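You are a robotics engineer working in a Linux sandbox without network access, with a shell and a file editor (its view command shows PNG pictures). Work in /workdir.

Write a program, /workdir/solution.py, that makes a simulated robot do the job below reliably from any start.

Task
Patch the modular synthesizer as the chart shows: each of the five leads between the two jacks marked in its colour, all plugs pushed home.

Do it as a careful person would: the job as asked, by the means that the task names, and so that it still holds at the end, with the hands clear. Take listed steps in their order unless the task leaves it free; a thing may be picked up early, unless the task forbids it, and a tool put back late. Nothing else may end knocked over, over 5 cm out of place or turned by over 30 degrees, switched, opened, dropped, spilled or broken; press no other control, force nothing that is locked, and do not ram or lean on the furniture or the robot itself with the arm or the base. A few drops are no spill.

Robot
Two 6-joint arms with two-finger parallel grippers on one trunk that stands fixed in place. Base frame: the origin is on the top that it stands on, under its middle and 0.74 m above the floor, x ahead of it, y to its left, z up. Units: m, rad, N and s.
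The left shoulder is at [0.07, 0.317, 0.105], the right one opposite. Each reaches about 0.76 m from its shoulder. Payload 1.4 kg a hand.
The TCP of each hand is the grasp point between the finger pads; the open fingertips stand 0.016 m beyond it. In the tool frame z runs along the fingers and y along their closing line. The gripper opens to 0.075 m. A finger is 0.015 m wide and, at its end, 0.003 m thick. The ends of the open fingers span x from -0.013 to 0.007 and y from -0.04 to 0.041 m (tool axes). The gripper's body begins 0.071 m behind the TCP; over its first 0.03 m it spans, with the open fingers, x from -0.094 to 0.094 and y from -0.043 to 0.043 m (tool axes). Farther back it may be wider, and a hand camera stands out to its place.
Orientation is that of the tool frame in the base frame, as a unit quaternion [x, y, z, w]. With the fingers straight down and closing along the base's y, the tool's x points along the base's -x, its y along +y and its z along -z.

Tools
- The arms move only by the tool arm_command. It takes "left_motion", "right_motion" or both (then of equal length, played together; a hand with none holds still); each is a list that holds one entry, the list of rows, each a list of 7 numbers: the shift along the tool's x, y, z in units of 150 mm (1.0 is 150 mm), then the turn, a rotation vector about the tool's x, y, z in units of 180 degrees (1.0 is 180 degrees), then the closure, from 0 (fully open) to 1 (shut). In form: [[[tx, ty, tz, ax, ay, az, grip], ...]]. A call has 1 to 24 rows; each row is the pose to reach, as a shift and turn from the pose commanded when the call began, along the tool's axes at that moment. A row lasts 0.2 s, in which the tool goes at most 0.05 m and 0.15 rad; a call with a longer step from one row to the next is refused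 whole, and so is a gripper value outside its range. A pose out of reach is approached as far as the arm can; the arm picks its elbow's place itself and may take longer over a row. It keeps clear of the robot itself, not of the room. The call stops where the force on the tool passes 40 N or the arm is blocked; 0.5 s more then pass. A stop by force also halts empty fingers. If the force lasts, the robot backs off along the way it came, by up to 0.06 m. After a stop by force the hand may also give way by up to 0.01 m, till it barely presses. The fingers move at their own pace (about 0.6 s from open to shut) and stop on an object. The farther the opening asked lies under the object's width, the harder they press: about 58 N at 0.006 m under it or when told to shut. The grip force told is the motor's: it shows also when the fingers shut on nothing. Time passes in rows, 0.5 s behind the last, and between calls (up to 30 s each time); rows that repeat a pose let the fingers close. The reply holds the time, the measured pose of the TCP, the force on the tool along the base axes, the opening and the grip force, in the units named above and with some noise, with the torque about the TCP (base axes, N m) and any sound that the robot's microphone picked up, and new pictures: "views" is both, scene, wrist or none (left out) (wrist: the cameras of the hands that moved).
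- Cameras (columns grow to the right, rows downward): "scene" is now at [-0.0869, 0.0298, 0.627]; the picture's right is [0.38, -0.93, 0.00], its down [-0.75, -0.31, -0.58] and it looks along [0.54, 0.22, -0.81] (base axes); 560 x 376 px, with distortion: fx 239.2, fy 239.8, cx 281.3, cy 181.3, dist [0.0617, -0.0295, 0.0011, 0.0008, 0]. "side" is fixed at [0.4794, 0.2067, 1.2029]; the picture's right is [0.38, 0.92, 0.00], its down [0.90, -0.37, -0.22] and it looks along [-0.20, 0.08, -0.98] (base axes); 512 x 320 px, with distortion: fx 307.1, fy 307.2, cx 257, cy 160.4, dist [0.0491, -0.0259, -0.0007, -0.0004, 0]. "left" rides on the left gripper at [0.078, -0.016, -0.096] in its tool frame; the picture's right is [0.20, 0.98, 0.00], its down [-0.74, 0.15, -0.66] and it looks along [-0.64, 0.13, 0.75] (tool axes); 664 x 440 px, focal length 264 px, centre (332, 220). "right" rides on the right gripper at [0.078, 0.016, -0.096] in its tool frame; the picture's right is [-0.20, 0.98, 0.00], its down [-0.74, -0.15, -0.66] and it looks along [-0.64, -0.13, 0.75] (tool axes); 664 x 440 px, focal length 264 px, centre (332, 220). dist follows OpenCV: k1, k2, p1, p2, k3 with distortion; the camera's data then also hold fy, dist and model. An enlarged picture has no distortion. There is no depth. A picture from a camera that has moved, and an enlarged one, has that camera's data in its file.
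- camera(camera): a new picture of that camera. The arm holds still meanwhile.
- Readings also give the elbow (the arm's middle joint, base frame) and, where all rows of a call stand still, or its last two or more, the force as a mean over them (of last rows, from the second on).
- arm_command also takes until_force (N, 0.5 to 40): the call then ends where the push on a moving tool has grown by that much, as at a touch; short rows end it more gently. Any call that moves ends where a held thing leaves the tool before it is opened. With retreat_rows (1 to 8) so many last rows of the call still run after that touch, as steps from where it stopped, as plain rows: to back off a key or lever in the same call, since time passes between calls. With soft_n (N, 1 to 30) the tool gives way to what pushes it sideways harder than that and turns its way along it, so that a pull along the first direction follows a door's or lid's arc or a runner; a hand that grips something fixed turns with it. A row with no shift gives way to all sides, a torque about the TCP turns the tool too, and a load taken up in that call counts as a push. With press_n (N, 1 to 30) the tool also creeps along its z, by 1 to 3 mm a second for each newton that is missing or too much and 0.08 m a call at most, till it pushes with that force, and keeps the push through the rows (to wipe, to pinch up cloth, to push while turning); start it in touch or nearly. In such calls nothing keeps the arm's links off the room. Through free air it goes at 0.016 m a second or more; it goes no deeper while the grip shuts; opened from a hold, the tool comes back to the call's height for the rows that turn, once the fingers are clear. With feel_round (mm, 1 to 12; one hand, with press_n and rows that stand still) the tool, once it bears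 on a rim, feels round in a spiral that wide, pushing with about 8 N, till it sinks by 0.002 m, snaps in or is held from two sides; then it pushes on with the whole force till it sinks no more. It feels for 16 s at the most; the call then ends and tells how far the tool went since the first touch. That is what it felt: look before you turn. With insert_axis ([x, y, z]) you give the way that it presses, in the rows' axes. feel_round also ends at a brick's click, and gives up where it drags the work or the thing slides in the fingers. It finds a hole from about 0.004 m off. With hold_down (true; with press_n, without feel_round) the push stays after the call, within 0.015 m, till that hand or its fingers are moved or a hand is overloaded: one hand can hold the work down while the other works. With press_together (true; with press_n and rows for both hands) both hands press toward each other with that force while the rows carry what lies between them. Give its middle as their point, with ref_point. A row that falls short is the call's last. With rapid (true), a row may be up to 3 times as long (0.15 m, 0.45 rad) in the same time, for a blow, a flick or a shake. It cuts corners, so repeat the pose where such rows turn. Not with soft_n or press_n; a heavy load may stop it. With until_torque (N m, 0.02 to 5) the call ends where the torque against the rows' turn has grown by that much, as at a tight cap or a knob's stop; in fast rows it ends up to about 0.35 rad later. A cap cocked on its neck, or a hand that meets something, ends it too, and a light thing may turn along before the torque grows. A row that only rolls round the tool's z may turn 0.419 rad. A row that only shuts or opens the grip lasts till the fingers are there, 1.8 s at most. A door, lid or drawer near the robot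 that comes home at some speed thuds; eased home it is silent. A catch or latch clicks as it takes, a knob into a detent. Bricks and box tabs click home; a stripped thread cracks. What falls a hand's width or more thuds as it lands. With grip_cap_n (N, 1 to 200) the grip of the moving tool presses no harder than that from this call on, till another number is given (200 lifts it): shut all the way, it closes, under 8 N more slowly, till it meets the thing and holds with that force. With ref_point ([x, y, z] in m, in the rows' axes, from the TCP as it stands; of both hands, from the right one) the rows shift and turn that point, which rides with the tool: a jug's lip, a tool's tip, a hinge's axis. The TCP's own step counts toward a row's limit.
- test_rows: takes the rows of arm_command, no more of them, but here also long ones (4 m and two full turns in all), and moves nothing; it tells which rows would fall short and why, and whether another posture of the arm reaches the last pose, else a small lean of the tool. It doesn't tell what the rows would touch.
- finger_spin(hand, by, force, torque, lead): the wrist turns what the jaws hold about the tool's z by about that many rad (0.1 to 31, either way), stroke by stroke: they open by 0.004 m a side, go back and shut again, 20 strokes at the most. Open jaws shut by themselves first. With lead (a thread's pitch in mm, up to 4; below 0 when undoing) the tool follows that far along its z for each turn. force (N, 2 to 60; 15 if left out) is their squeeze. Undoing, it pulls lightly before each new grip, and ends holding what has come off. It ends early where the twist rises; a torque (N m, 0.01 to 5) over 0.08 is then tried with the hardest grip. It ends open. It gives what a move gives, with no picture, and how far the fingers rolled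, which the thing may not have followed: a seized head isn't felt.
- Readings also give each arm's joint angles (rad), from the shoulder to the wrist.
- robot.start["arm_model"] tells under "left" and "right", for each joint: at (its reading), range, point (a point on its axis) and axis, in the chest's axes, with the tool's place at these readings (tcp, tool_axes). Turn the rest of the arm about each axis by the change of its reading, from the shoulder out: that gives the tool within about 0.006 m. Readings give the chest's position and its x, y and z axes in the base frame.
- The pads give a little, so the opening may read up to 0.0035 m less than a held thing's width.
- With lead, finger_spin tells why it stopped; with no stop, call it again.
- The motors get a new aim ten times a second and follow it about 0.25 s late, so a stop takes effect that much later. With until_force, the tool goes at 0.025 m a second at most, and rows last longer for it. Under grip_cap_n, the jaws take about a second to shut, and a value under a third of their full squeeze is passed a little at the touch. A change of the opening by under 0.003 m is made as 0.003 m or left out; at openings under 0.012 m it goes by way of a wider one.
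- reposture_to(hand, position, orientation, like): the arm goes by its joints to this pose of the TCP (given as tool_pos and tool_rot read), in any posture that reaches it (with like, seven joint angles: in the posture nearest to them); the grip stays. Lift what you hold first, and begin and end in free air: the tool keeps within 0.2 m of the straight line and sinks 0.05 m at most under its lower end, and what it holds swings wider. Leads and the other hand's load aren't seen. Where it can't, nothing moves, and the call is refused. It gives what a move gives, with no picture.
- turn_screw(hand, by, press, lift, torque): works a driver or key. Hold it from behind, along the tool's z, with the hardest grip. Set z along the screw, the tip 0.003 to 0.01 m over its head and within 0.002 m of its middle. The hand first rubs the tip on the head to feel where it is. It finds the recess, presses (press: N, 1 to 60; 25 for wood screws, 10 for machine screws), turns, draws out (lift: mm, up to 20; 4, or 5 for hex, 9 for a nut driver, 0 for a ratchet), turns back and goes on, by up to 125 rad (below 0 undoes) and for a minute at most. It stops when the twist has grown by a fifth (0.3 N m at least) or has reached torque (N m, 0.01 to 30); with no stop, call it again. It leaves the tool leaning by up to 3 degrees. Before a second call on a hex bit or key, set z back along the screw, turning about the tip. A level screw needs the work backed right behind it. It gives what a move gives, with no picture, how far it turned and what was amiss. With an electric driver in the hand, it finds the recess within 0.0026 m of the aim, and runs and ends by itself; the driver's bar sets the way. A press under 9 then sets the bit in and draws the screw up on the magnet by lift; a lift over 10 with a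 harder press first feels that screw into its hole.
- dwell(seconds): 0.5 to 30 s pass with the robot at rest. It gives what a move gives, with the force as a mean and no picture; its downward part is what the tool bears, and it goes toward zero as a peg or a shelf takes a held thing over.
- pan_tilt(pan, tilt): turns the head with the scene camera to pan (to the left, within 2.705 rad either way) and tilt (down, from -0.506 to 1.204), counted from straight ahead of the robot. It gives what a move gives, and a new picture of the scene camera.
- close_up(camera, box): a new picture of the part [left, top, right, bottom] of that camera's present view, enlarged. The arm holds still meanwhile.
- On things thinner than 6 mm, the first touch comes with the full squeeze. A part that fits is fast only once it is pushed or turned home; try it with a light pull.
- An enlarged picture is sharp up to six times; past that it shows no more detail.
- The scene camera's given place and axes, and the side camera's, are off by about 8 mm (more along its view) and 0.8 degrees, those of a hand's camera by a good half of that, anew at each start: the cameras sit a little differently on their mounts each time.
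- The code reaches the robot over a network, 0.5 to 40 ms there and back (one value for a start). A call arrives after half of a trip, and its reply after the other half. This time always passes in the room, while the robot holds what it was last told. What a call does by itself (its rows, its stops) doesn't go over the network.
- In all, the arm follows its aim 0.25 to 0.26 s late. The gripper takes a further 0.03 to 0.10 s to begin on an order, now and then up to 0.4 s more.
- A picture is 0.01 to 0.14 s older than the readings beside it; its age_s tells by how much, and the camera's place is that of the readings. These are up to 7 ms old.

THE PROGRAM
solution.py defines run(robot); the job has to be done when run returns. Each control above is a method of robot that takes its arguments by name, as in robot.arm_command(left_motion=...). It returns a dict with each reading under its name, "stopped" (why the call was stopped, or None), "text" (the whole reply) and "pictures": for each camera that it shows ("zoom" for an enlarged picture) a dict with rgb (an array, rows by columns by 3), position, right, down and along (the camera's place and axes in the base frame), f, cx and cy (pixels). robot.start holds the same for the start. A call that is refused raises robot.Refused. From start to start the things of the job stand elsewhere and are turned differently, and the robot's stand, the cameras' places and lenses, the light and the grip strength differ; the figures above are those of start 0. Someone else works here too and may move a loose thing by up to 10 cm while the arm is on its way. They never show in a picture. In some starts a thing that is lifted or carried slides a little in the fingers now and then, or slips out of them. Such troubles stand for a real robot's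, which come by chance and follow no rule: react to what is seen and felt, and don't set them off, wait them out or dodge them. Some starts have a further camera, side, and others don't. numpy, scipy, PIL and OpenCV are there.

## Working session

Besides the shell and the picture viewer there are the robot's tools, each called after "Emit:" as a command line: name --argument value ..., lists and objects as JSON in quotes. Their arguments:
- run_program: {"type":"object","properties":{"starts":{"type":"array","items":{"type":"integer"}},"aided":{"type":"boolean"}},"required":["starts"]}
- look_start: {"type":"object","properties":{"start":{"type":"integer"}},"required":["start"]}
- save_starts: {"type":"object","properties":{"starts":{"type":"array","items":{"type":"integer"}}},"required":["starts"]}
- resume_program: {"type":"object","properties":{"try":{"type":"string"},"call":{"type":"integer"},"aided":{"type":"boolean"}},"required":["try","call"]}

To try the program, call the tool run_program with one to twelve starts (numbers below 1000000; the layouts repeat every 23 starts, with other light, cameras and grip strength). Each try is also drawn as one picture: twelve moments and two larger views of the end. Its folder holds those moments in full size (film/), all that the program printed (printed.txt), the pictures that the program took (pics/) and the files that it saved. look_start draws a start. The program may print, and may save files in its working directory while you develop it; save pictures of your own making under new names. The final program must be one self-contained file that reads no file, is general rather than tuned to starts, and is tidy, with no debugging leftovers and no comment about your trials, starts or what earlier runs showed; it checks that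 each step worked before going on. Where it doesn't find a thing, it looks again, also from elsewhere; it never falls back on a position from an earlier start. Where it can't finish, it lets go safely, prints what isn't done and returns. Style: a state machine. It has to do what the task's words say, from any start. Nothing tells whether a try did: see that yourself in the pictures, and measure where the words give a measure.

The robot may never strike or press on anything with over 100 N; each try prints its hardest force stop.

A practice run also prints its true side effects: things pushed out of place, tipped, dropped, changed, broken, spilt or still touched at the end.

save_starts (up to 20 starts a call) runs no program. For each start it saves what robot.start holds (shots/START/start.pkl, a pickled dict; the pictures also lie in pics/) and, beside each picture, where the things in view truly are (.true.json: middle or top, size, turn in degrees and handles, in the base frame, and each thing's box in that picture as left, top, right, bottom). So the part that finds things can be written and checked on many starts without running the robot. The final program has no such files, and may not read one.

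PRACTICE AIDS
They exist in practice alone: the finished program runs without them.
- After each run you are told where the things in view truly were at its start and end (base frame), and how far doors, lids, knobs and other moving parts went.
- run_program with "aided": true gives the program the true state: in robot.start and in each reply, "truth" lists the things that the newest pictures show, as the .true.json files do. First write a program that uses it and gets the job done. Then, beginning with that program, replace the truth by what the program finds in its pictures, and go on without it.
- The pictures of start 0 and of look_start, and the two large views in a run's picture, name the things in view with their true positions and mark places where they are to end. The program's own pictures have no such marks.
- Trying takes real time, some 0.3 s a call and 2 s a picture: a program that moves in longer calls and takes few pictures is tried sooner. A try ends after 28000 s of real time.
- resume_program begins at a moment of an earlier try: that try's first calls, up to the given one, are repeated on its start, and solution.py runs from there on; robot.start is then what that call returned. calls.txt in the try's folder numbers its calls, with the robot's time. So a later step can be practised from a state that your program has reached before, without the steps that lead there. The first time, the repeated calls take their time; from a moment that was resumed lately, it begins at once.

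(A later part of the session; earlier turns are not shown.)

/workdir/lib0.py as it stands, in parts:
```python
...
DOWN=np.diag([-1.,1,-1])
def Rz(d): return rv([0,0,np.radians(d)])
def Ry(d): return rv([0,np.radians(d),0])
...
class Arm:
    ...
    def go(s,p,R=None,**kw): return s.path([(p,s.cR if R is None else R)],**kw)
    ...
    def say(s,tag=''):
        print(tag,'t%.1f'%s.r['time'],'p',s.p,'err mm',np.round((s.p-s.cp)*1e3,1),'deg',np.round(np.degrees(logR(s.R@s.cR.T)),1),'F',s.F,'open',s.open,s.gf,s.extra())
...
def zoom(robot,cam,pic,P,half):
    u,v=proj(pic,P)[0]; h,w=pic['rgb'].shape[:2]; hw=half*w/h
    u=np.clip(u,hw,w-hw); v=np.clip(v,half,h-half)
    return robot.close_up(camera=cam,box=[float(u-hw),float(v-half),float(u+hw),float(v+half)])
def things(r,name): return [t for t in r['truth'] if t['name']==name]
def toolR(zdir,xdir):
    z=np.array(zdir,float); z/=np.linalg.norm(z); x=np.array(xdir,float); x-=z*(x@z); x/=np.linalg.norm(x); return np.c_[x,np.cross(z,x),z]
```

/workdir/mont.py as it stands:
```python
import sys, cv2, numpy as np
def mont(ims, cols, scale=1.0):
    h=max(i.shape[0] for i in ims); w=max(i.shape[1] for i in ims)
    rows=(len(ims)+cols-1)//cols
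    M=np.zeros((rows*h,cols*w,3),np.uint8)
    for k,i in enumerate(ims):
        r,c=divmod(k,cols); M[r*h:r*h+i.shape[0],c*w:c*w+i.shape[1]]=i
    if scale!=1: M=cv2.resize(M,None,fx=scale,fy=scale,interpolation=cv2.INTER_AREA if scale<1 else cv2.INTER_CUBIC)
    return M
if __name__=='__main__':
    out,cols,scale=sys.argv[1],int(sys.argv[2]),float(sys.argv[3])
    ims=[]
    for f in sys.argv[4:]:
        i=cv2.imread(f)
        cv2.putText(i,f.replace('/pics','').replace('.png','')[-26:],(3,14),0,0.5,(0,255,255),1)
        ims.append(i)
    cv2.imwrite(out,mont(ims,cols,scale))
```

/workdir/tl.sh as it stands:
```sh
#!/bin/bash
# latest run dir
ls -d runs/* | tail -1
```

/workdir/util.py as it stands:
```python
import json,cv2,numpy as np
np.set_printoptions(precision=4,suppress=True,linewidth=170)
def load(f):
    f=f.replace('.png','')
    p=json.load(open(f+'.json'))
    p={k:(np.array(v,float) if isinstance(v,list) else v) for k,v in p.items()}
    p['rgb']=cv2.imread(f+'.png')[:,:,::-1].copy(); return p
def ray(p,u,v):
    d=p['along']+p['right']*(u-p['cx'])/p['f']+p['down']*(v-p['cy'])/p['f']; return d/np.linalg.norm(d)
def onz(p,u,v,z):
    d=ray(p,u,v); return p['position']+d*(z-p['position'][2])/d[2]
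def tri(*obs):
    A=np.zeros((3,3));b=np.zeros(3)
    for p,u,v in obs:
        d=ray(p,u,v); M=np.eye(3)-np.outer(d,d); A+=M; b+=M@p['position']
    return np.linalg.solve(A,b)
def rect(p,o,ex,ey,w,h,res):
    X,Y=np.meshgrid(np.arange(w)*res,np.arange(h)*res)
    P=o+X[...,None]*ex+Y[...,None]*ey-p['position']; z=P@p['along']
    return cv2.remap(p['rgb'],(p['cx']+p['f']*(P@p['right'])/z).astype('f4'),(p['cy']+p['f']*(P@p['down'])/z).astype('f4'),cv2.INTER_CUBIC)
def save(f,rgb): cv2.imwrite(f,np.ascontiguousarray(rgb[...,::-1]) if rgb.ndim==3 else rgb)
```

View /workdir/v/a.png

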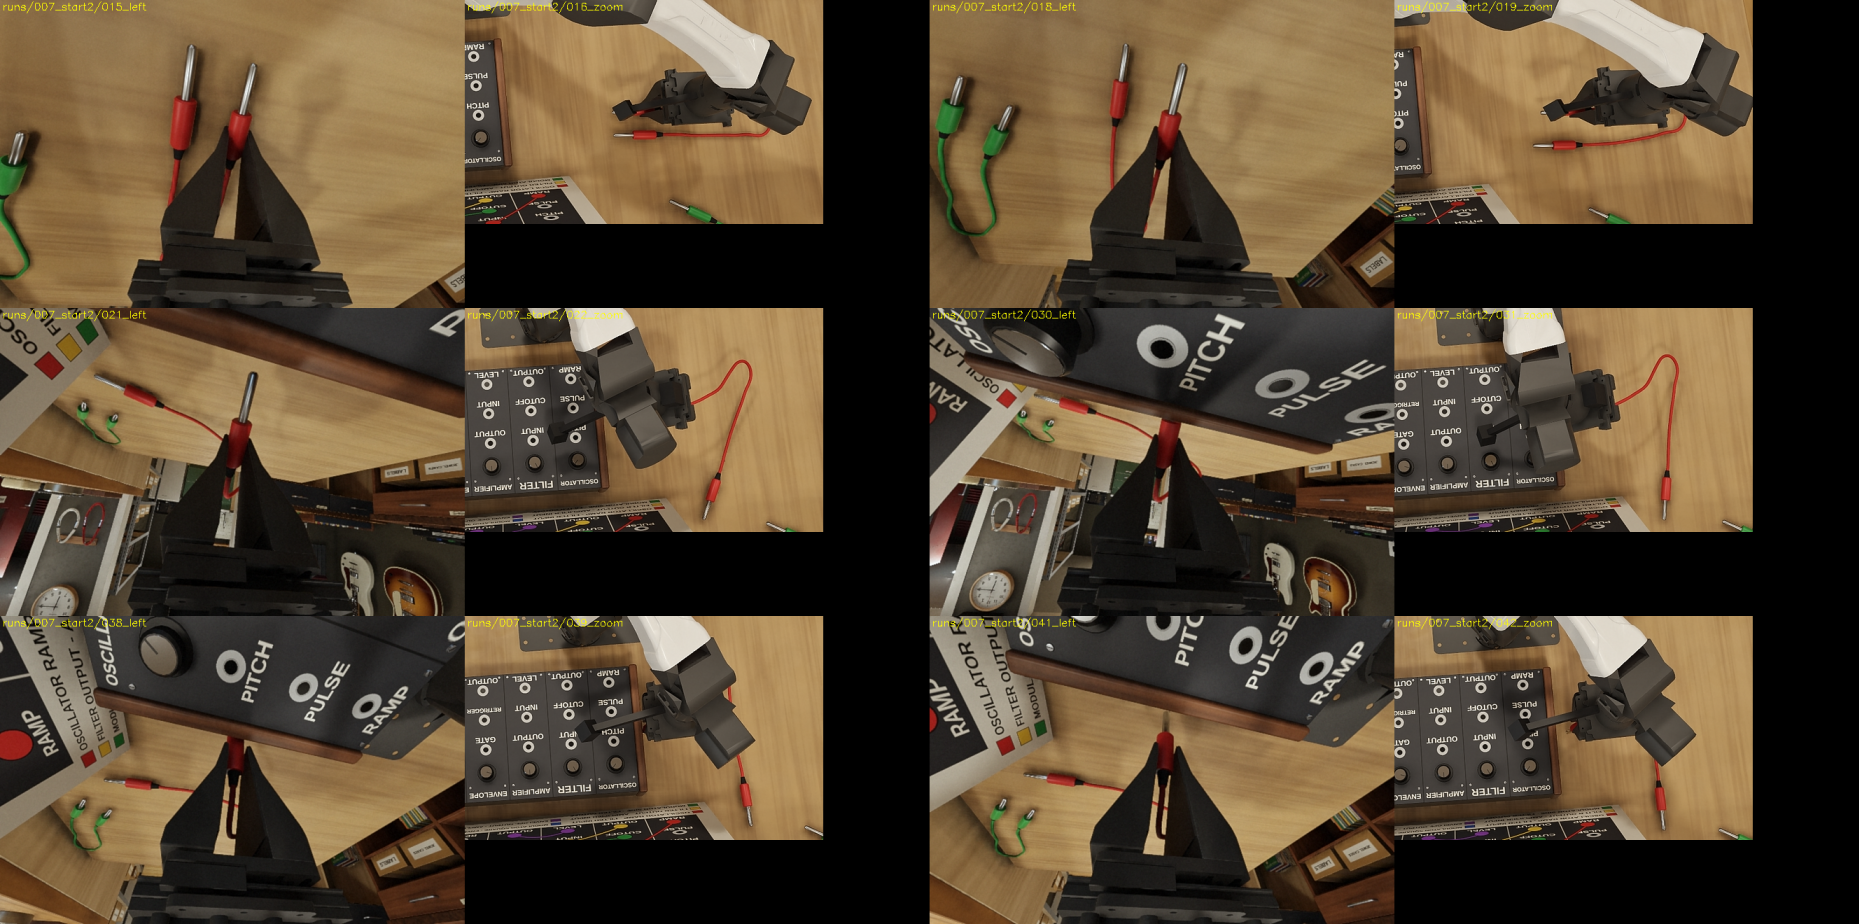

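```bash
cd /workdir
cat > exp/e4.py <<'E'
def run(robot):
    L=Arm(robot,'left'); L.grip=1.0
    def look(tag):
        r=robot.camera(camera='left'); pic=r['pictures']['left']; zoom(robot,'left',pic,L.p+L.R@[0.005,0,0.02],50); r=robot.close_up(camera='side',box=[190,90,382,210])
        print('   ',[(x['centre'],x['yaw'],x['tilt']) for x in things(r,'red patch plug')])
    L.go(L.cp,hold=2,grip_cap_n=200); L.say('grip')
    L.go(L.cp+[0,0.02,0.06]); L.say('up'); look('a')
    R=Rz(-45)@Ry(-14)@DOWN
    L.go([0.26,0.36,0.16],R); L.go([0.255,0.266,0.14],R); L.say('over'); look('b')
    L.go([0.255,0.266,0.125],R); L.say('over'); look('b')
E
cat lib0.py exp/e4.py > solution.py
```

```text
(no output)
```

Emit:
resume_program --try "007_start2" --call 38 --aided true

```text
start 2: the program ran to its end; ended at 37 s after 14 calls; force stops 0; side effects: ms red lead b is still touched; ms red lead is still touched; picture: runs/008_start2/film.png
truly, at the start (base frame, m): red patch lead middle [0.288, 0.696, 0.003]; red patch plug middle [0.3, 0.571, 0.007], turned 178.0 degrees; red patch plug middle [0.26, 0.574, 0.007], turned 178.0 degrees; yellow patch lead middle [0.201, -0.286, 0.003]; yellow patch plug middle [0.252, -0.172, 0.007], turned -31.0 degrees; yellow patch plug middle [0.286, -0.194, 0.007], turned -32.0 degrees; green patch lead middle [0.481, 0.741, 0.003]; green patch plug middle [0.455, 0.617, 0.007], turned 152.0 degrees; green patch plug middle [0.421, 0.637, 0.007], turned 151.0 degrees; blue patch lead middle [0.34, -0.217, 0.003]; blue patch plug middle [0.324, -0.094, 0.007], turned 0.0 degrees; blue patch plug middle [0.364, -0.095, 0.007], turned 0.0 degrees; purple patch lead middle [0.469, -0.289, 0.003]; purple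 patch plug middle [0.416, -0.175, 0.007], turned 18.0 degrees; purple patch plug middle [0.455, -0.165, 0.007], turned 17.0 degrees; modular synthesizer middle [0.239, 0.204, 0.04], turned -91.0 degrees
truly, at the end (base frame, m): red patch lead middle [0.318, 0.332, 0.104]; red patch plug middle [0.356, 0.495, 0.008], turned 177.0 degrees; red patch plug middle [0.258, 0.262, 0.105], turned -42.0 degrees; yellow patch lead middle [0.201, -0.286, 0.003]; yellow patch plug middle [0.252, -0.172, 0.007], turned -31.0 degrees; yellow patch plug middle [0.286, -0.194, 0.007], turned -32.0 degrees; green patch lead middle [0.481, 0.741, 0.003]; green patch plug middle [0.455, 0.617, 0.007], turned 152.0 degrees; green patch plug middle [0.421, 0.637, 0.007], turned 151.0 degrees; blue patch lead middle [0.34, -0.217, 0.003]; blue patch plug middle [0.324, -0.094, 0.007], turned 0.0 degrees; blue patch plug middle [0.364, -0.095, 0.007], turned 0.0 degrees; purple patch lead middle [0.469, -0.289, 0.003]; purple patch plug middle [0.416, -0.175, 0.007], turned 18.0 degrees; purple patch plug middle [0.455, -0.165, 0.007], turned 17.0 degrees; modular synthesizer middle [0.239, 0.204, 0.04], turned -91.0 degrees
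grip t27.6 p [0.2395 0.3964 0.0879] err mm [-1.2 -1.   0.4] deg [-0.3  0.3  0. ] F [-0.6 -1.6 -1.2] open 0.0126 52.9 []
up t28.8 p [0.2388 0.4164 0.149 ] err mm [-1.9 -1.   1.5] deg [-0.3  0.3  0.2] F [-1.  -1.5 -1.1] open 0.0126 53.3 []
    [([0.361, 0.525, 0.008], -97.0, 82), ([0.237, 0.421, 0.121], 92.0, 15)]
over t35.6 p [0.254  0.2658 0.1444] err mm [-1.  -0.2  4.4] deg [-0.8  0.2  0.4] F [0.6 1.1 0.3] open 0.0126 52.9 []
    [([0.356, 0.495, 0.008], 177.0, 83), ([0.258, 0.262, 0.119], -42.0, 2)]
over t36.5 p [0.2534 0.2649 0.1298] err mm [-1.6 -1.1  4.8] deg [-0.8  0.3  0.4] F [1.2 0.4 1.9] open 0.0126 52.8 []
    [([0.356, 0.495, 0.008], 177.0, 83), ([0.258, 0.262, 0.105], -42.0, 2)]
```

```bash
cd /workdir; d=$(./tl.sh); python3 mont.py v/a.png 3 0.85 $(ls $d/pics/*.png | tail -9)
```

```text
(no output)
```

View /workdir/v/a.png

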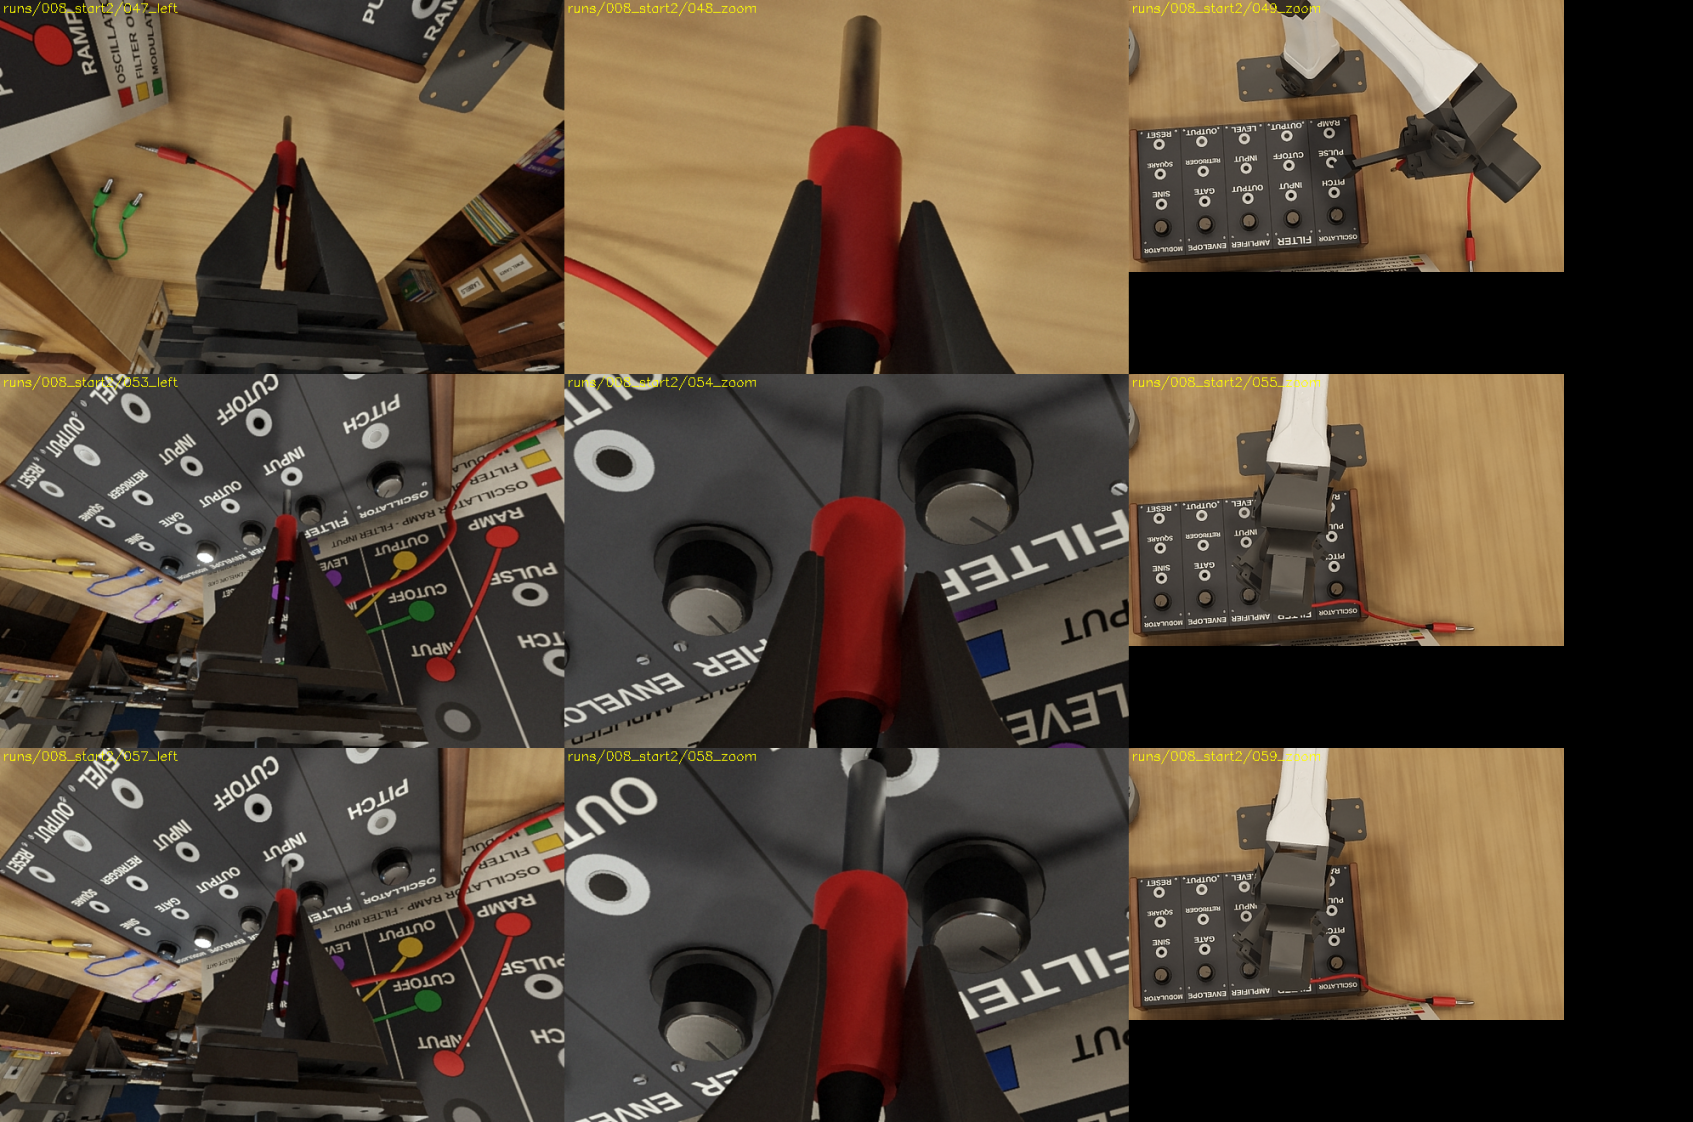

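```bash
cd /workdir; mkdir -p src; cat > src/a_geom.py <<'E'
import cv2
import numpy as np
from scipy import ndimage
from scipy.optimize import least_squares
from scipy.spatial.transform import Rotation

UP = np.array([0.0, 0.0, 1.0])


# ------------------------------------------------------------------ geometry

def unit(v):
    v = np.asarray(v, float)
    return v / np.maximum(np.linalg.norm(v, axis=-1, keepdims=True), 1e-12)


def exp_rot(v):
    return Rotation.from_rotvec(v).as_matrix()


def log_rot(R):
    return Rotation.from_matrix(R).as_rotvec()


def heading(angle):
    return np.array([np.cos(angle), np.sin(angle), 0.0])


def bearing(v):
    return float(np.arctan2(v[1], v[0]))


def wrap(angle):
    return (angle + np.pi) % (2 * np.pi) - np.pi


def hand_rot(facing, lean=0.0):
    """Tool pointing down, its camera side towards `facing`, the fingers leant that way by `lean`."""
    h = heading(facing)
    z = h * np.sin(lean) - UP * np.cos(lean)
    x = h * np.cos(lean) + UP * np.sin(lean)
    return np.column_stack([x, np.cross(z, x), z])


class Pose:
    """A rigid frame: origin p and axes in the columns of R."""

    def __init__(self, p, R):
        self.p, self.R = np.array(p, float), np.array(R, float)

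    def out(self, local):
        return np.asarray(local, float) @ self.R.T + self.p

    def into(self, points):
        return (np.asarray(points, float) - self.p) @ self.R

    def __mul__(self, other):
        return Pose(self.out(other.p), self.R @ other.R)

    def inverse(self):
        return Pose(-self.p @ self.R, self.R.T)


class View:
    """An undistorted picture with its pinhole camera."""

    def __init__(self, picture):
        self.rgb = np.ascontiguousarray(picture["rgb"])
        axes = np.column_stack([picture["right"], picture["down"], picture["along"]])
        self.pose = Pose(picture["position"], Rotation.from_matrix(axes).as_matrix())
        self.f = float(picture["f"])
        self.c = np.array([picture["cx"], picture["cy"]], float) - 0.5
        self.size = np.array(self.rgb.shape[1::-1])

    def project(self, points):
        q = self.pose.into(points)
        return self.c + self.f * q[..., :2] / np.maximum(q[..., 2:], 1e-4)

    def rays(self, pixels):
        xy = (np.asarray(pixels, float) - self.c) / self.f
        return np.concatenate([xy, np.ones_like(xy[..., :1])], -1) @ self.pose.R.T

    def on_plane(self, pixels, frame):
        """Where the pixels' rays meet the frame's xy plane, in that frame."""
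        o, d = frame.into(self.pose.p), self.rays(pixels) @ frame.R
        return o - d * o[2] / d[..., 2:]

    def inside(self, pixels, margin=0):
        return np.all((pixels >= margin) & (pixels <= self.size - 1 - margin), axis=-1)

    def sample(self, image, pixels):
        """The image's values at an array (rows, columns, 2) of pixels."""
        return cv2.remap(image, np.clip(pixels, -1e4, 1e4).astype(np.float32), None, cv2.INTER_LINEAR,
                         borderMode=cv2.BORDER_REPLICATE)


def grid(xs, ys):
    x, y = np.meshgrid(xs, ys, indexing="ij")
    return np.stack([x, y, np.zeros_like(x)], -1)
E
cat > src/b_panel.py <<'E'


# ------------------------------------------------------------------ the synthesizer's panel

COLUMN_PITCH, ROW_PITCH = 0.062, 0.044
PANEL_Z, RING_RADIUS = 0.066, 0.008
CASE_X, CASE_Y = (-0.067, 0.123), 0.167
JACKS = [(column, row) for column in range(5) for row in range(3)]


def jack_place(jack):
    """A jack in the panel's frame: origin at the middle jack, x away from the robot, y to its left."""
    return np.array([(1 - jack[1]) * ROW_PITCH, (2 - jack[0]) * COLUMN_PITCH, 0.0])


JACK_PLACES = np.array([jack_place(jack) for jack in JACKS])


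def whiteness(view):
    return np.log(view.rgb.min(axis=2).astype(np.float32) + 12.0)


def ring_response(view, white, frame, xs, ys):
    """How much each place of the frame's plane looks like a white ring on a dark ground."""
    step = xs[1] - xs[0]
    pixels = view.project(frame.out(grid(xs, ys)))
    flat = view.sample(white, pixels)
    n = int(0.0115 / step) + 1
    dx, dy = np.mgrid[-n:n + 1, -n:n + 1] * step
    radius, sector = np.hypot(dx, dy), np.floor(np.arctan2(dy, dx) / (np.pi / 4)) % 8
    contrasts = []
    for k in range(8):
        ring = (sector == k) & (radius > 0.0047) & (radius < 0.0074)
        ground = (sector == k) & (radius > 0.0087) & (radius < 0.0108)
        contrasts.append(cv2.filter2D(flat, -1, (ring / ring.sum() - ground / ground.sum()).astype(np.float32)))
    response = np.sort(contrasts, axis=0)[1:4].mean(axis=0)
    return np.clip(response, 0, 0.6) * view.inside(pixels, 2)


def ring_centre(view, white, frame, guess):
    """The middle of the ring near `guess` from its outer edge, and the share of the edge that was seen."""
    angles = np.linspace(0, 2 * np.pi, 48, endpoint=False)
    spokes = np.column_stack([np.cos(angles), np.sin(angles), 0 * angles])
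    radii = np.arange(0.0052, 0.0109, 0.00015)
    centre, share = np.array(guess, float), 0.0
    for _ in range(2):
        pixels = view.project(frame.out(centre + spokes[:, None] * radii[None, :, None]))
        profile = ndimage.gaussian_filter1d(np.exp(view.sample(white, pixels)), 2, axis=1)
        drop = -np.gradient(profile, axis=1)
        weight = np.maximum(drop - 0.6 * drop.max(axis=1, keepdims=True), 0) + 1e-9
        edge = (weight * radii).sum(axis=1) / weight.sum(axis=1)
        good = view.inside(pixels).all(axis=1) & (profile[:, 4] > 1.35 * profile[:, -5])
        basis = np.column_stack([spokes[:, :2], np.ones(len(angles))])
        fit = np.array([0.0, 0.0, RING_RADIUS])
        for band in (0.002, 0.001, 0.0006, 0.0004):
            used = good & (np.abs(edge - basis @ fit) < band)
            if used.sum() < 22:
                return centre, 0.0
            fit = np.linalg.lstsq(basis[used], edge[used], rcond=None)[0]
        if abs(fit[2] - RING_RADIUS) > 0.0012:
            return centre, 0.0
        centre, share = centre + [fit[0], fit[1], 0.0], used.mean()
    return centre, share


def search_panel(view, guess, reach, turn):
    """Slide and turn the jack pattern over the picture, about the guess, till it sits on the most rings."""
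    step = 0.001
    xs = np.arange(-ROW_PITCH - reach - 0.04, ROW_PITCH + reach + 0.04, step)
    ys = np.arange(-2 * COLUMN_PITCH - reach - 0.03, 2 * COLUMN_PITCH + reach + 0.03, step)
    response = ring_response(view, whiteness(view), guess, xs, ys)
    spread = ndimage.gaussian_filter(ndimage.maximum_filter(response ** 2, 7), 2)
    n = int(reach / step)
    best = (0.0, guess)
    for angle in np.arange(-turn, turn + 1e-6, np.radians(1.5)):
        R = exp_rot(UP * angle)
        cells = np.round(((JACK_PLACES @ R.T)[:, :2] - [xs[0], ys[0]]) / step).astype(int)
        padded = np.pad(spread, n)
        votes = sum(padded[i:i + 2 * n + 1, j:j + 2 * n + 1] for i, j in cells)
        i, j = np.unravel_index(votes.argmax(), votes.shape)
        if votes[i, j] > best[0]:
            best = (votes[i, j], guess * Pose([(i - n) * step, (j - n) * step, 0], R))
    return best[1]


def fit_panel(view, guess, tilt_doubt=0.05):
    """The panel's pose from the rings near their guessed places; also the jacks whose rings were seen."""
    white, panel, seen = whiteness(view), guess, {}
    for window in (0.011, 0.005, 0.002):
        offsets = np.arange(-window - 0.012, window + 0.0121, 0.001)
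        found = {}
        for jack, place in zip(JACKS, JACK_PLACES):
            if not view.inside(view.project(panel.out(place)), 4):
                continue
            response = ring_response(view, white, panel, place[0] + offsets, place[1] + offsets)[12:-12, 12:-12]
            i, j = np.unravel_index(response.argmax(), response.shape)
            if response[i, j] > 0.1:
                centre, share = ring_centre(view, white, panel, place + [offsets[12 + i], offsets[12 + j], 0])
                if share > 0.45:
                    found[jack] = (view.project(panel.out(centre)), share)
        if len(found) < 3:
            return guess, {}
        places = np.array([jack_place(jack) for jack in found])
        pixels = np.array([pixel for pixel, _ in found.values()])
        shares = np.array([share for _, share in found.values()])

        def moved(x):
            return guess * Pose(x[:3], exp_rot(x[3:]))

        def misses(x):
            return (view.on_plane(pixels, moved(x)) - places)[:, :2]

        def residuals(x):
            doubts = [0.02, 0.02, 0.01, tilt_doubt, tilt_doubt, 0.1]
            return np.r_[(misses(x) * shares[:, None]).ravel() / 0.0003, x / doubts]

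        x = least_squares(residuals, np.zeros(6), loss="soft_l1", x_scale=0.01).x
        x = least_squares(residuals, x, loss="cauchy", f_scale=2.0, x_scale=0.01).x
        panel = moved(x)
        seen = {jack: found[jack][1] for jack, miss in zip(found, np.linalg.norm(misses(x), axis=1)) if miss < 0.001}
    return (panel, seen) if len(seen) >= 3 else (guess, {})
E
cat > dev.py <<'E'
import glob,json,time,pickle,sys
for _f in sorted(glob.glob('/workdir/src/*.py')): exec(compile(open(_f).read(),_f,'exec'))
from util import load,save
from mont import mont
def V(f): return View(load(f))
def true_panel(c,yaw):
    R=exp_rot(UP*np.radians(yaw+90)); return Pose(np.array([c[0],c[1],PANEL_Z])+R@[-0.028,0,0],R)
E
python3 - <<'E'
from dev import *
T=true_panel([0.239,0.204],-91)
for f in ['005_start2/pics/002_zoom','005_start2/pics/003_zoom','005_start2/pics/019_left','005_start2/pics/023_left','005_start2/pics/028_left','008_start2/pics/053_left','008_start2/pics/057_left','005_start2/pics/010_zoom']:
    v=V('runs/'+f); t=time.time()
    g=search_panel(v,T,0.02,np.radians(6)); t1=time.time()
    P,seen=fit_panel(v,g)
    D=T.inverse()*P
    pix=v.project(P.out(JACK_PLACES))
    res=[np.linalg.norm(ring_centre(v,whiteness(v),P,jack_place(j))[0]-jack_place(j)) for j in seen]
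    print(f,len(seen),(D.p*1e3).round(1),np.degrees(log_rot(D.R)).round(2),'res',(np.array(res)*1e3).round(2),'%.2f %.2f'%(t1-t,time.time()-t1))
E
```

```text
005_start2/pics/002_zoom 15 [0.2 0.1 6.2] [-0.06  0.28 -0.03] res [0.02 0.04 0.03 0.03 0.02 0.02 0.03 0.03 0.04 0.03 0.01 0.03 0.04 0.02 0.02] 0.05 0.23
005_start2/pics/003_zoom 15 [-1.7  2.4  1.1] [ 0.04 -0.14  0.38] res [0.03 0.02 0.01 0.02 0.04 0.02 0.03 0.03 0.02 0.04 0.05 0.03 0.   0.   0.02] 0.04 0.23
005_start2/pics/019_left 12 [-2.3  0.6  1. ] [-1.36  0.94 -1.78] res [0.01 0.01 0.02 0.03 0.01 0.02 0.05 0.02 0.04 0.06 0.03 0.  ] 0.04 0.22
005_start2/pics/023_left 12 [-2.3 -5.9  1.7] [-1.23  0.68 -1.47] res [0.06 0.03 0.03 0.03 0.03 0.06 0.03 0.02 0.02 0.04 0.01 0.04] 0.04 0.21
005_start2/pics/028_left 10 [1.9 1.1 0.6] [-1.19  1.77 -1.8 ] res [0.02 0.05 0.03 0.05 0.02 0.05 0.05 0.1  0.05 0.07] 0.03 0.19
008_start2/pics/053_left 12 [0.3 2.  1. ] [-1.22  0.48 -2.03] res [0.02 0.02 0.02 0.01 0.02 0.02 0.06 0.04 0.02 0.07 0.05 0.03] 0.04 0.21
008_start2/pics/057_left 12 [0.5 2.4 0.9] [-1.28  0.45 -1.99] res [0.02 0.04 0.01 0.07 0.02 0.   0.04 0.03 0.04 0.03 0.02 0.04] 0.04 0.22
005_start2/pics/010_zoom 0 [ -5. -20.   0.] [0. 0. 0.] res [] 0.04 0.05
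```

```bash
cd /workdir; cat > exp/e5.py <<'E'
def run(robot):
    L=Arm(robot,'left')
    pl=things(robot.start,'red patch plug')[1]; g=np.array(pl['centre'])
    for x,t in (([-1,0,0],12),([0,-1,0],12)):
        x=np.array(x,float); t=np.radians(t)
        R=toolR(x*np.sin(t)+[0,0,-np.cos(t)],x)
        cam=R@[0.078,-0.016,-0.096]
        p=g-cam*[1,1,0]-0.012*x; p[2]=0.04
        L.go(p+[0,0,0.04],R); L.go(p,R); L.say('')
        pic=robot.camera(camera='left')['pictures']['left']; zoom(robot,'left',pic,g,75 if x[1] else 56)
        L.go(p+[0,0,0.04],R)
    L.go(L.cp,grip=0.55); pic=robot.camera(camera='left')['pictures']['left']; zoom(robot,'left',pic,L.p+L.R@[0,0,0.01],60)
E
cat lib0.py exp/e5.py > solution.py
```

```text
(no output)
```

Emit:
run_program --starts '[2]' --aided true

```text
start 2: the program ran to its end; ended at 8 s after 13 calls; force stops 0; side effects: none; picture: runs/009_start2/film.png
truly, at the start (base frame, m): red patch lead middle [0.288, 0.696, 0.003]; red patch plug middle [0.3, 0.571, 0.007], turned 178.0 degrees; red patch plug middle [0.26, 0.574, 0.007], turned 178.0 degrees; yellow patch lead middle [0.201, -0.286, 0.003]; yellow patch plug middle [0.252, -0.172, 0.007], turned -31.0 degrees; yellow patch plug middle [0.286, -0.194, 0.007], turned -32.0 degrees; green patch lead middle [0.481, 0.741, 0.003]; green patch plug middle [0.455, 0.617, 0.007], turned 152.0 degrees; green patch plug middle [0.421, 0.637, 0.007], turned 151.0 degrees; blue patch lead middle [0.34, -0.217, 0.003]; blue patch plug middle [0.324, -0.094, 0.007], turned 0.0 degrees; blue patch plug middle [0.364, -0.095, 0.007], turned 0.0 degrees; purple patch lead middle [0.469, -0.289, 0.003]; purple patch plug middle [0.416, -0.175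, 0.007], turned 18.0 degrees; purple patch plug middle [0.455, -0.165, 0.007], turned 17.0 degrees; modular synthesizer middle [0.239, 0.204, 0.04], turned -91.0 degrees
truly, at the end (base frame, m): red patch lead middle [0.288, 0.696, 0.003]; red patch plug middle [0.3, 0.571, 0.007], turned 178.0 degrees; red patch plug middle [0.26, 0.574, 0.007], turned 178.0 degrees; yellow patch lead middle [0.201, -0.286, 0.003]; yellow patch plug middle [0.252, -0.172, 0.007], turned -31.0 degrees; yellow patch plug middle [0.286, -0.194, 0.007], turned -32.0 degrees; green patch lead middle [0.481, 0.741, 0.003]; green patch plug middle [0.455, 0.617, 0.007], turned 152.0 degrees; green patch plug middle [0.421, 0.637, 0.007], turned 151.0 degrees; blue patch lead middle [0.34, -0.217, 0.003]; blue patch plug middle [0.324, -0.094, 0.007], turned 0.0 degrees; blue patch plug middle [0.364, -0.095, 0.007], turned 0.0 degrees; purple patch lead middle [0.469, -0.289, 0.003]; purple patch plug middle [0.416, -0.175, 0.007], turned 18.0 degrees; purple patch plug middle [0.455, -0.165, 0.007], turned 17.0 degrees; maple block middle [0.66, -0.04, 0.135], turned 90.0 degrees
 t2.7 p [0.3285 0.5927 0.0396] err mm [ 0.2  2.7 -0.4] deg [0.  0.1 0.2] F [-0.3 -1.4  0.6] open 0.0751 0.0 []
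 t5.9 p [0.3099 0.5977 0.0652] err mm [0. 0. 0.] deg [0. 0. 0.] F [-1.7 -1.6 -1. ] open 0.0751 0.1 ['left hand out of reach, approached as far as the arm can: row 3 (row 3: joint 4 at its end (1 is at the shoulder); short by 0.006 m and 0.105 rad)']
```

```bash
cd /workdir; python3 - <<'E'
from dev import *
from util import rect
fs=sorted(glob.glob(sorted(glob.glob('runs/*'))[-1]+'/pics/*zoom.png'))
ims=[]
for f in fs[:2]:
    a=load(f); d=heading(np.radians(268)); n=np.array([-d[1],d[0],0]); c=np.array([0.26,0.574,0.007])
    im=rect(a,c-0.05*d+0.017*n,d,-n,1400,480,0.00007)
    for k in range(0,100,1): cv2.line(im,(int(k/0.07),0),(int(k/0.07),30 if k%10==0 else 18 if k%5==0 else 8),(255,255,255),1)
    for k in range(0,34,1): cv2.line(im,(0,int(k/0.07)),(30 if k%10==0 else 18 if k%5==0 else 8,int(k/0.07)),(255,255,255),1)
    ims.append(im); print(a['position'])
save('v/a.png',mont(ims,1))
E
```

```text
[0.2723 0.5769 0.1498]
[0.2603 0.5641 0.1749]
```

View /workdir/v/a.png

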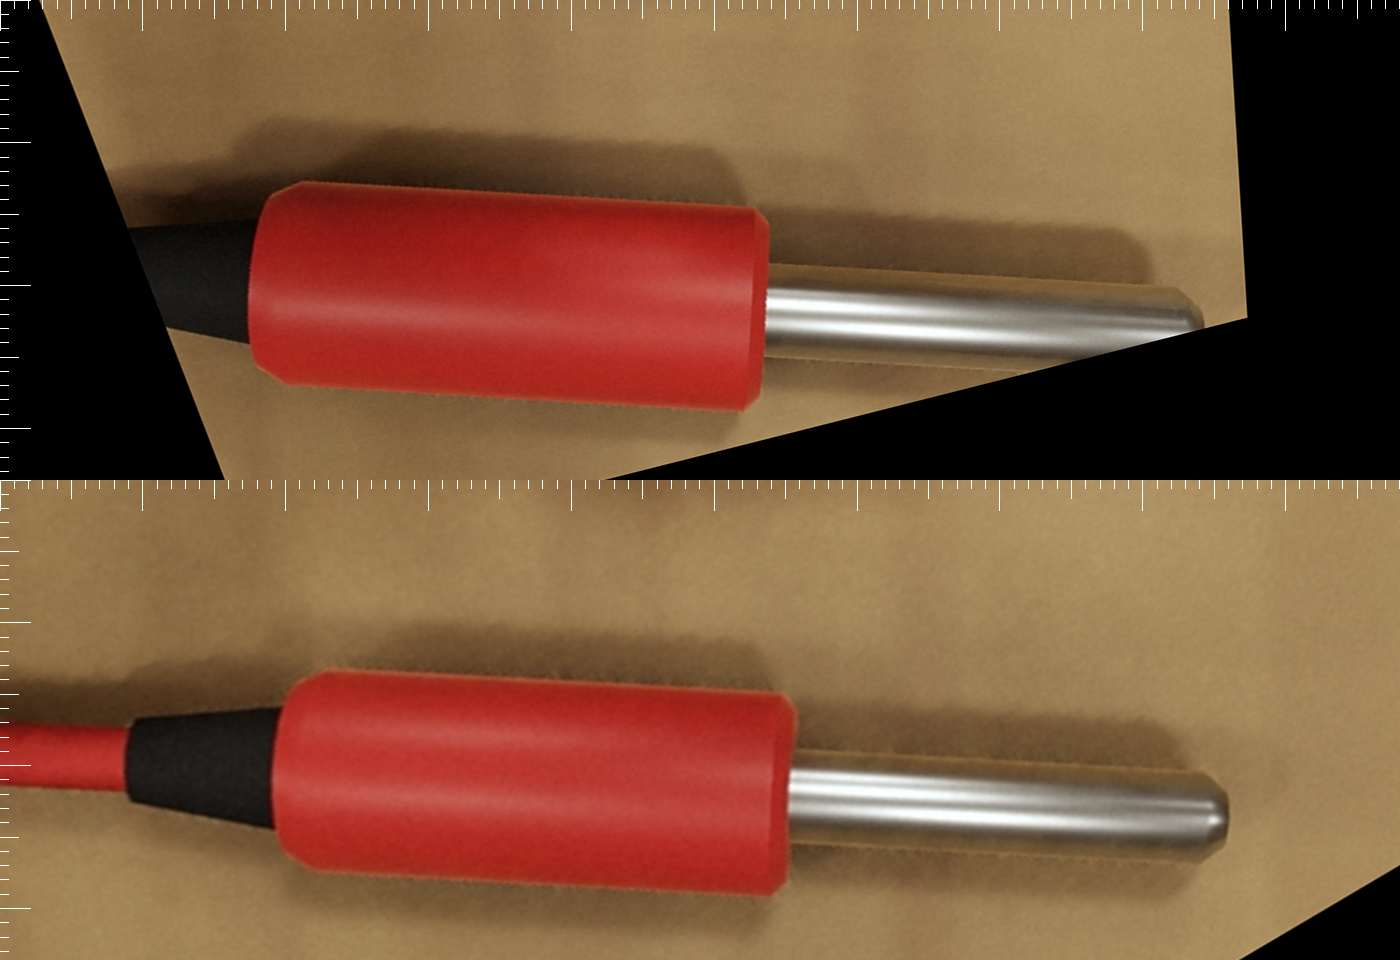

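```bash
cd /workdir
python3 - <<'E'
from dev import *
out={}
crops=[]
for s in range(40):
  for cam in ('left','right','scene'):
    p=load(f'shots/{s}/pics/000_{cam}'); rgb=p['rgb'].astype(float)
    T=json.load(open(f'shots/{s}/pics/000_{cam}.true.json'))['things']
    for t in T:
        if 'plug' in t['name'] and 'box' in t:
            l,tp,r,b=t['box']; l=max(l-3,0);tp=max(tp-3,0)
            c=rgb[tp:b+3,l:r+3].reshape(-1,3)
            if len(c)<50: continue
            L=np.log(c+8); a=L[:,0]-L[:,1]; bb=L[:,2]-L[:,1]
            k=t['name'].split()[0]
            sc={'red':a,'green':-a-0.3*bb,'blue':bb-a,'purple':np.minimum(a,bb),'yellow':-bb-np.abs(a)}[k]
            o=np.argsort(-sc)[:max(4,len(c)//14)]
            out.setdefault((k,cam=='scene'),[]).append((s,np.median(a[o]),np.median(bb[o]),np.median(L[o,1]),np.median(a),np.median(bb)))
for k,v in sorted(out.items()):
    v=np.array(v); print(k,len(v)); 
    for i,n in ((1,'a'),(2,'b'),(3,'lg'),(4,'bg a'),(5,'bg b')): print('    ',n,np.percentile(v[:,i],[0,10,25,50,75,90,100]).round(2),end='')
    print()
ims=[cv2.resize(load(f'shots/{s}/pics/000_right')['rgb'][:300,250:],None,fx=.5,fy=.5,interpolation=cv2.INTER_AREA) for s in range(40)]
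save('v/a.png',mont(ims,8))
E
```

```text
('blue', False) 34
     a [-0.6  -0.56 -0.54 -0.51 -0.48 -0.45  0.06]     b [-0.05  0.54  0.58  0.6   0.63  0.64  0.76]     lg [3.61 4.33 4.39 4.46 4.53 4.69 4.99]     bg a [0.05 0.11 0.15 0.19 0.23 0.25 0.3 ]     bg b [-0.46 -0.39 -0.34 -0.31 -0.12  0.02  0.24]
('blue', True) 80
     a [-0.4  -0.35 -0.33 -0.3  -0.27 -0.22 -0.11]     b [0.32 0.41 0.44 0.47 0.49 0.52 0.56]     lg [4.23 4.36 4.47 4.58 4.69 4.8  4.92]     bg a [0.13 0.17 0.19 0.21 0.23 0.26 0.34]     bg b [-0.44 -0.42 -0.4  -0.36 -0.33 -0.3  -0.22]
('green', False) 80
     a [-0.91 -0.84 -0.81 -0.78 -0.74 -0.68  0.05]     b [-0.98 -0.96 -0.92 -0.88 -0.82 -0.77 -0.04]     lg [4.3  4.43 4.51 4.6  4.74 4.88 5.24]     bg a [0.13 0.17 0.2  0.22 0.24 0.27 0.32]     bg b [-0.56 -0.51 -0.48 -0.46 -0.42 -0.38 -0.34]
('green', True) 68
     a [-0.67 -0.59 -0.54 -0.48 -0.44 -0.39 -0.27]     b [-1.02 -0.83 -0.78 -0.74 -0.68 -0.64 -0.58]     lg [4.41 4.65 4.74 4.84 4.91 5.   5.24]     bg a [0.08 0.13 0.17 0.22 0.24 0.3  0.33]     bg b [-0.59 -0.52 -0.5  -0.48 -0.45 -0.41 -0.31]
('purple', False) 79
     a [0.57 0.64 0.66 0.7  0.74 0.77 0.83]     b [0.62 0.71 0.74 0.78 0.81 0.84 0.92]     lg [3.56 3.85 3.97 4.09 4.22 4.32 4.48]     bg a [0.17 0.21 0.22 0.26 0.31 0.36 0.41]     bg b [-0.45 -0.39 -0.36 -0.32 -0.24 -0.17  0.07]
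('purple', True) 80
     a [0.44 0.5  0.54 0.58 0.63 0.68 0.77]     b [0.45 0.52 0.56 0.59 0.63 0.68 0.76]     lg [3.87 4.07 4.17 4.3  4.51 4.56 4.74]     bg a [0.2  0.22 0.24 0.25 0.29 0.32 0.37]     bg b [-0.49 -0.42 -0.4  -0.36 -0.33 -0.29 -0.04]
('red', False) 79
     a [0.29 0.71 1.18 1.33 1.42 1.46 1.56]     b [-0.6  -0.31 -0.3  -0.27 -0.22 -0.19 -0.15]     lg [3.   3.3  3.43 3.61 3.78 3.97 4.32]     bg a [0.17 0.2  0.23 0.26 0.29 0.32 0.39]     bg b [-0.52 -0.45 -0.42 -0.39 -0.35 -0.32 -0.2 ]
('red', True) 19
     a [0.24 0.29 0.71 1.05 1.13 1.25 1.27]     b [-0.56 -0.5  -0.45 -0.36 -0.28 -0.26 -0.22]     lg [3.5  3.59 3.68 3.77 4.2  4.58 4.74]     bg a [0.15 0.19 0.23 0.26 0.28 0.35 0.38]     bg b [-0.53 -0.5  -0.47 -0.41 -0.39 -0.35 -0.34]
('yellow', False) 4
     a [0.18 0.19 0.19 0.23 0.27 0.28 0.29]     b [-1.32 -1.3  -1.28 -1.24 -1.17 -1.1  -1.05]     lg [4.5  4.55 4.62 4.8  4.96 4.99 5.01]     bg a [0.2  0.21 0.21 0.24 0.28 0.28 0.28]     bg b [-0.48 -0.47 -0.46 -0.44 -0.42 -0.41 -0.4 ]
('yellow', True) 80
     a [0.11 0.17 0.19 0.22 0.25 0.27 0.34]     b [-1.15 -1.07 -1.   -0.95 -0.92 -0.86 -0.72]     lg [4.48 4.79 4.88 4.99 5.06 5.14 5.46]     bg a [0.12 0.19 0.21 0.23 0.25 0.28 0.34]     bg b [-0.53 -0.49 -0.46 -0.44 -0.4  -0.37 -0.29]
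```

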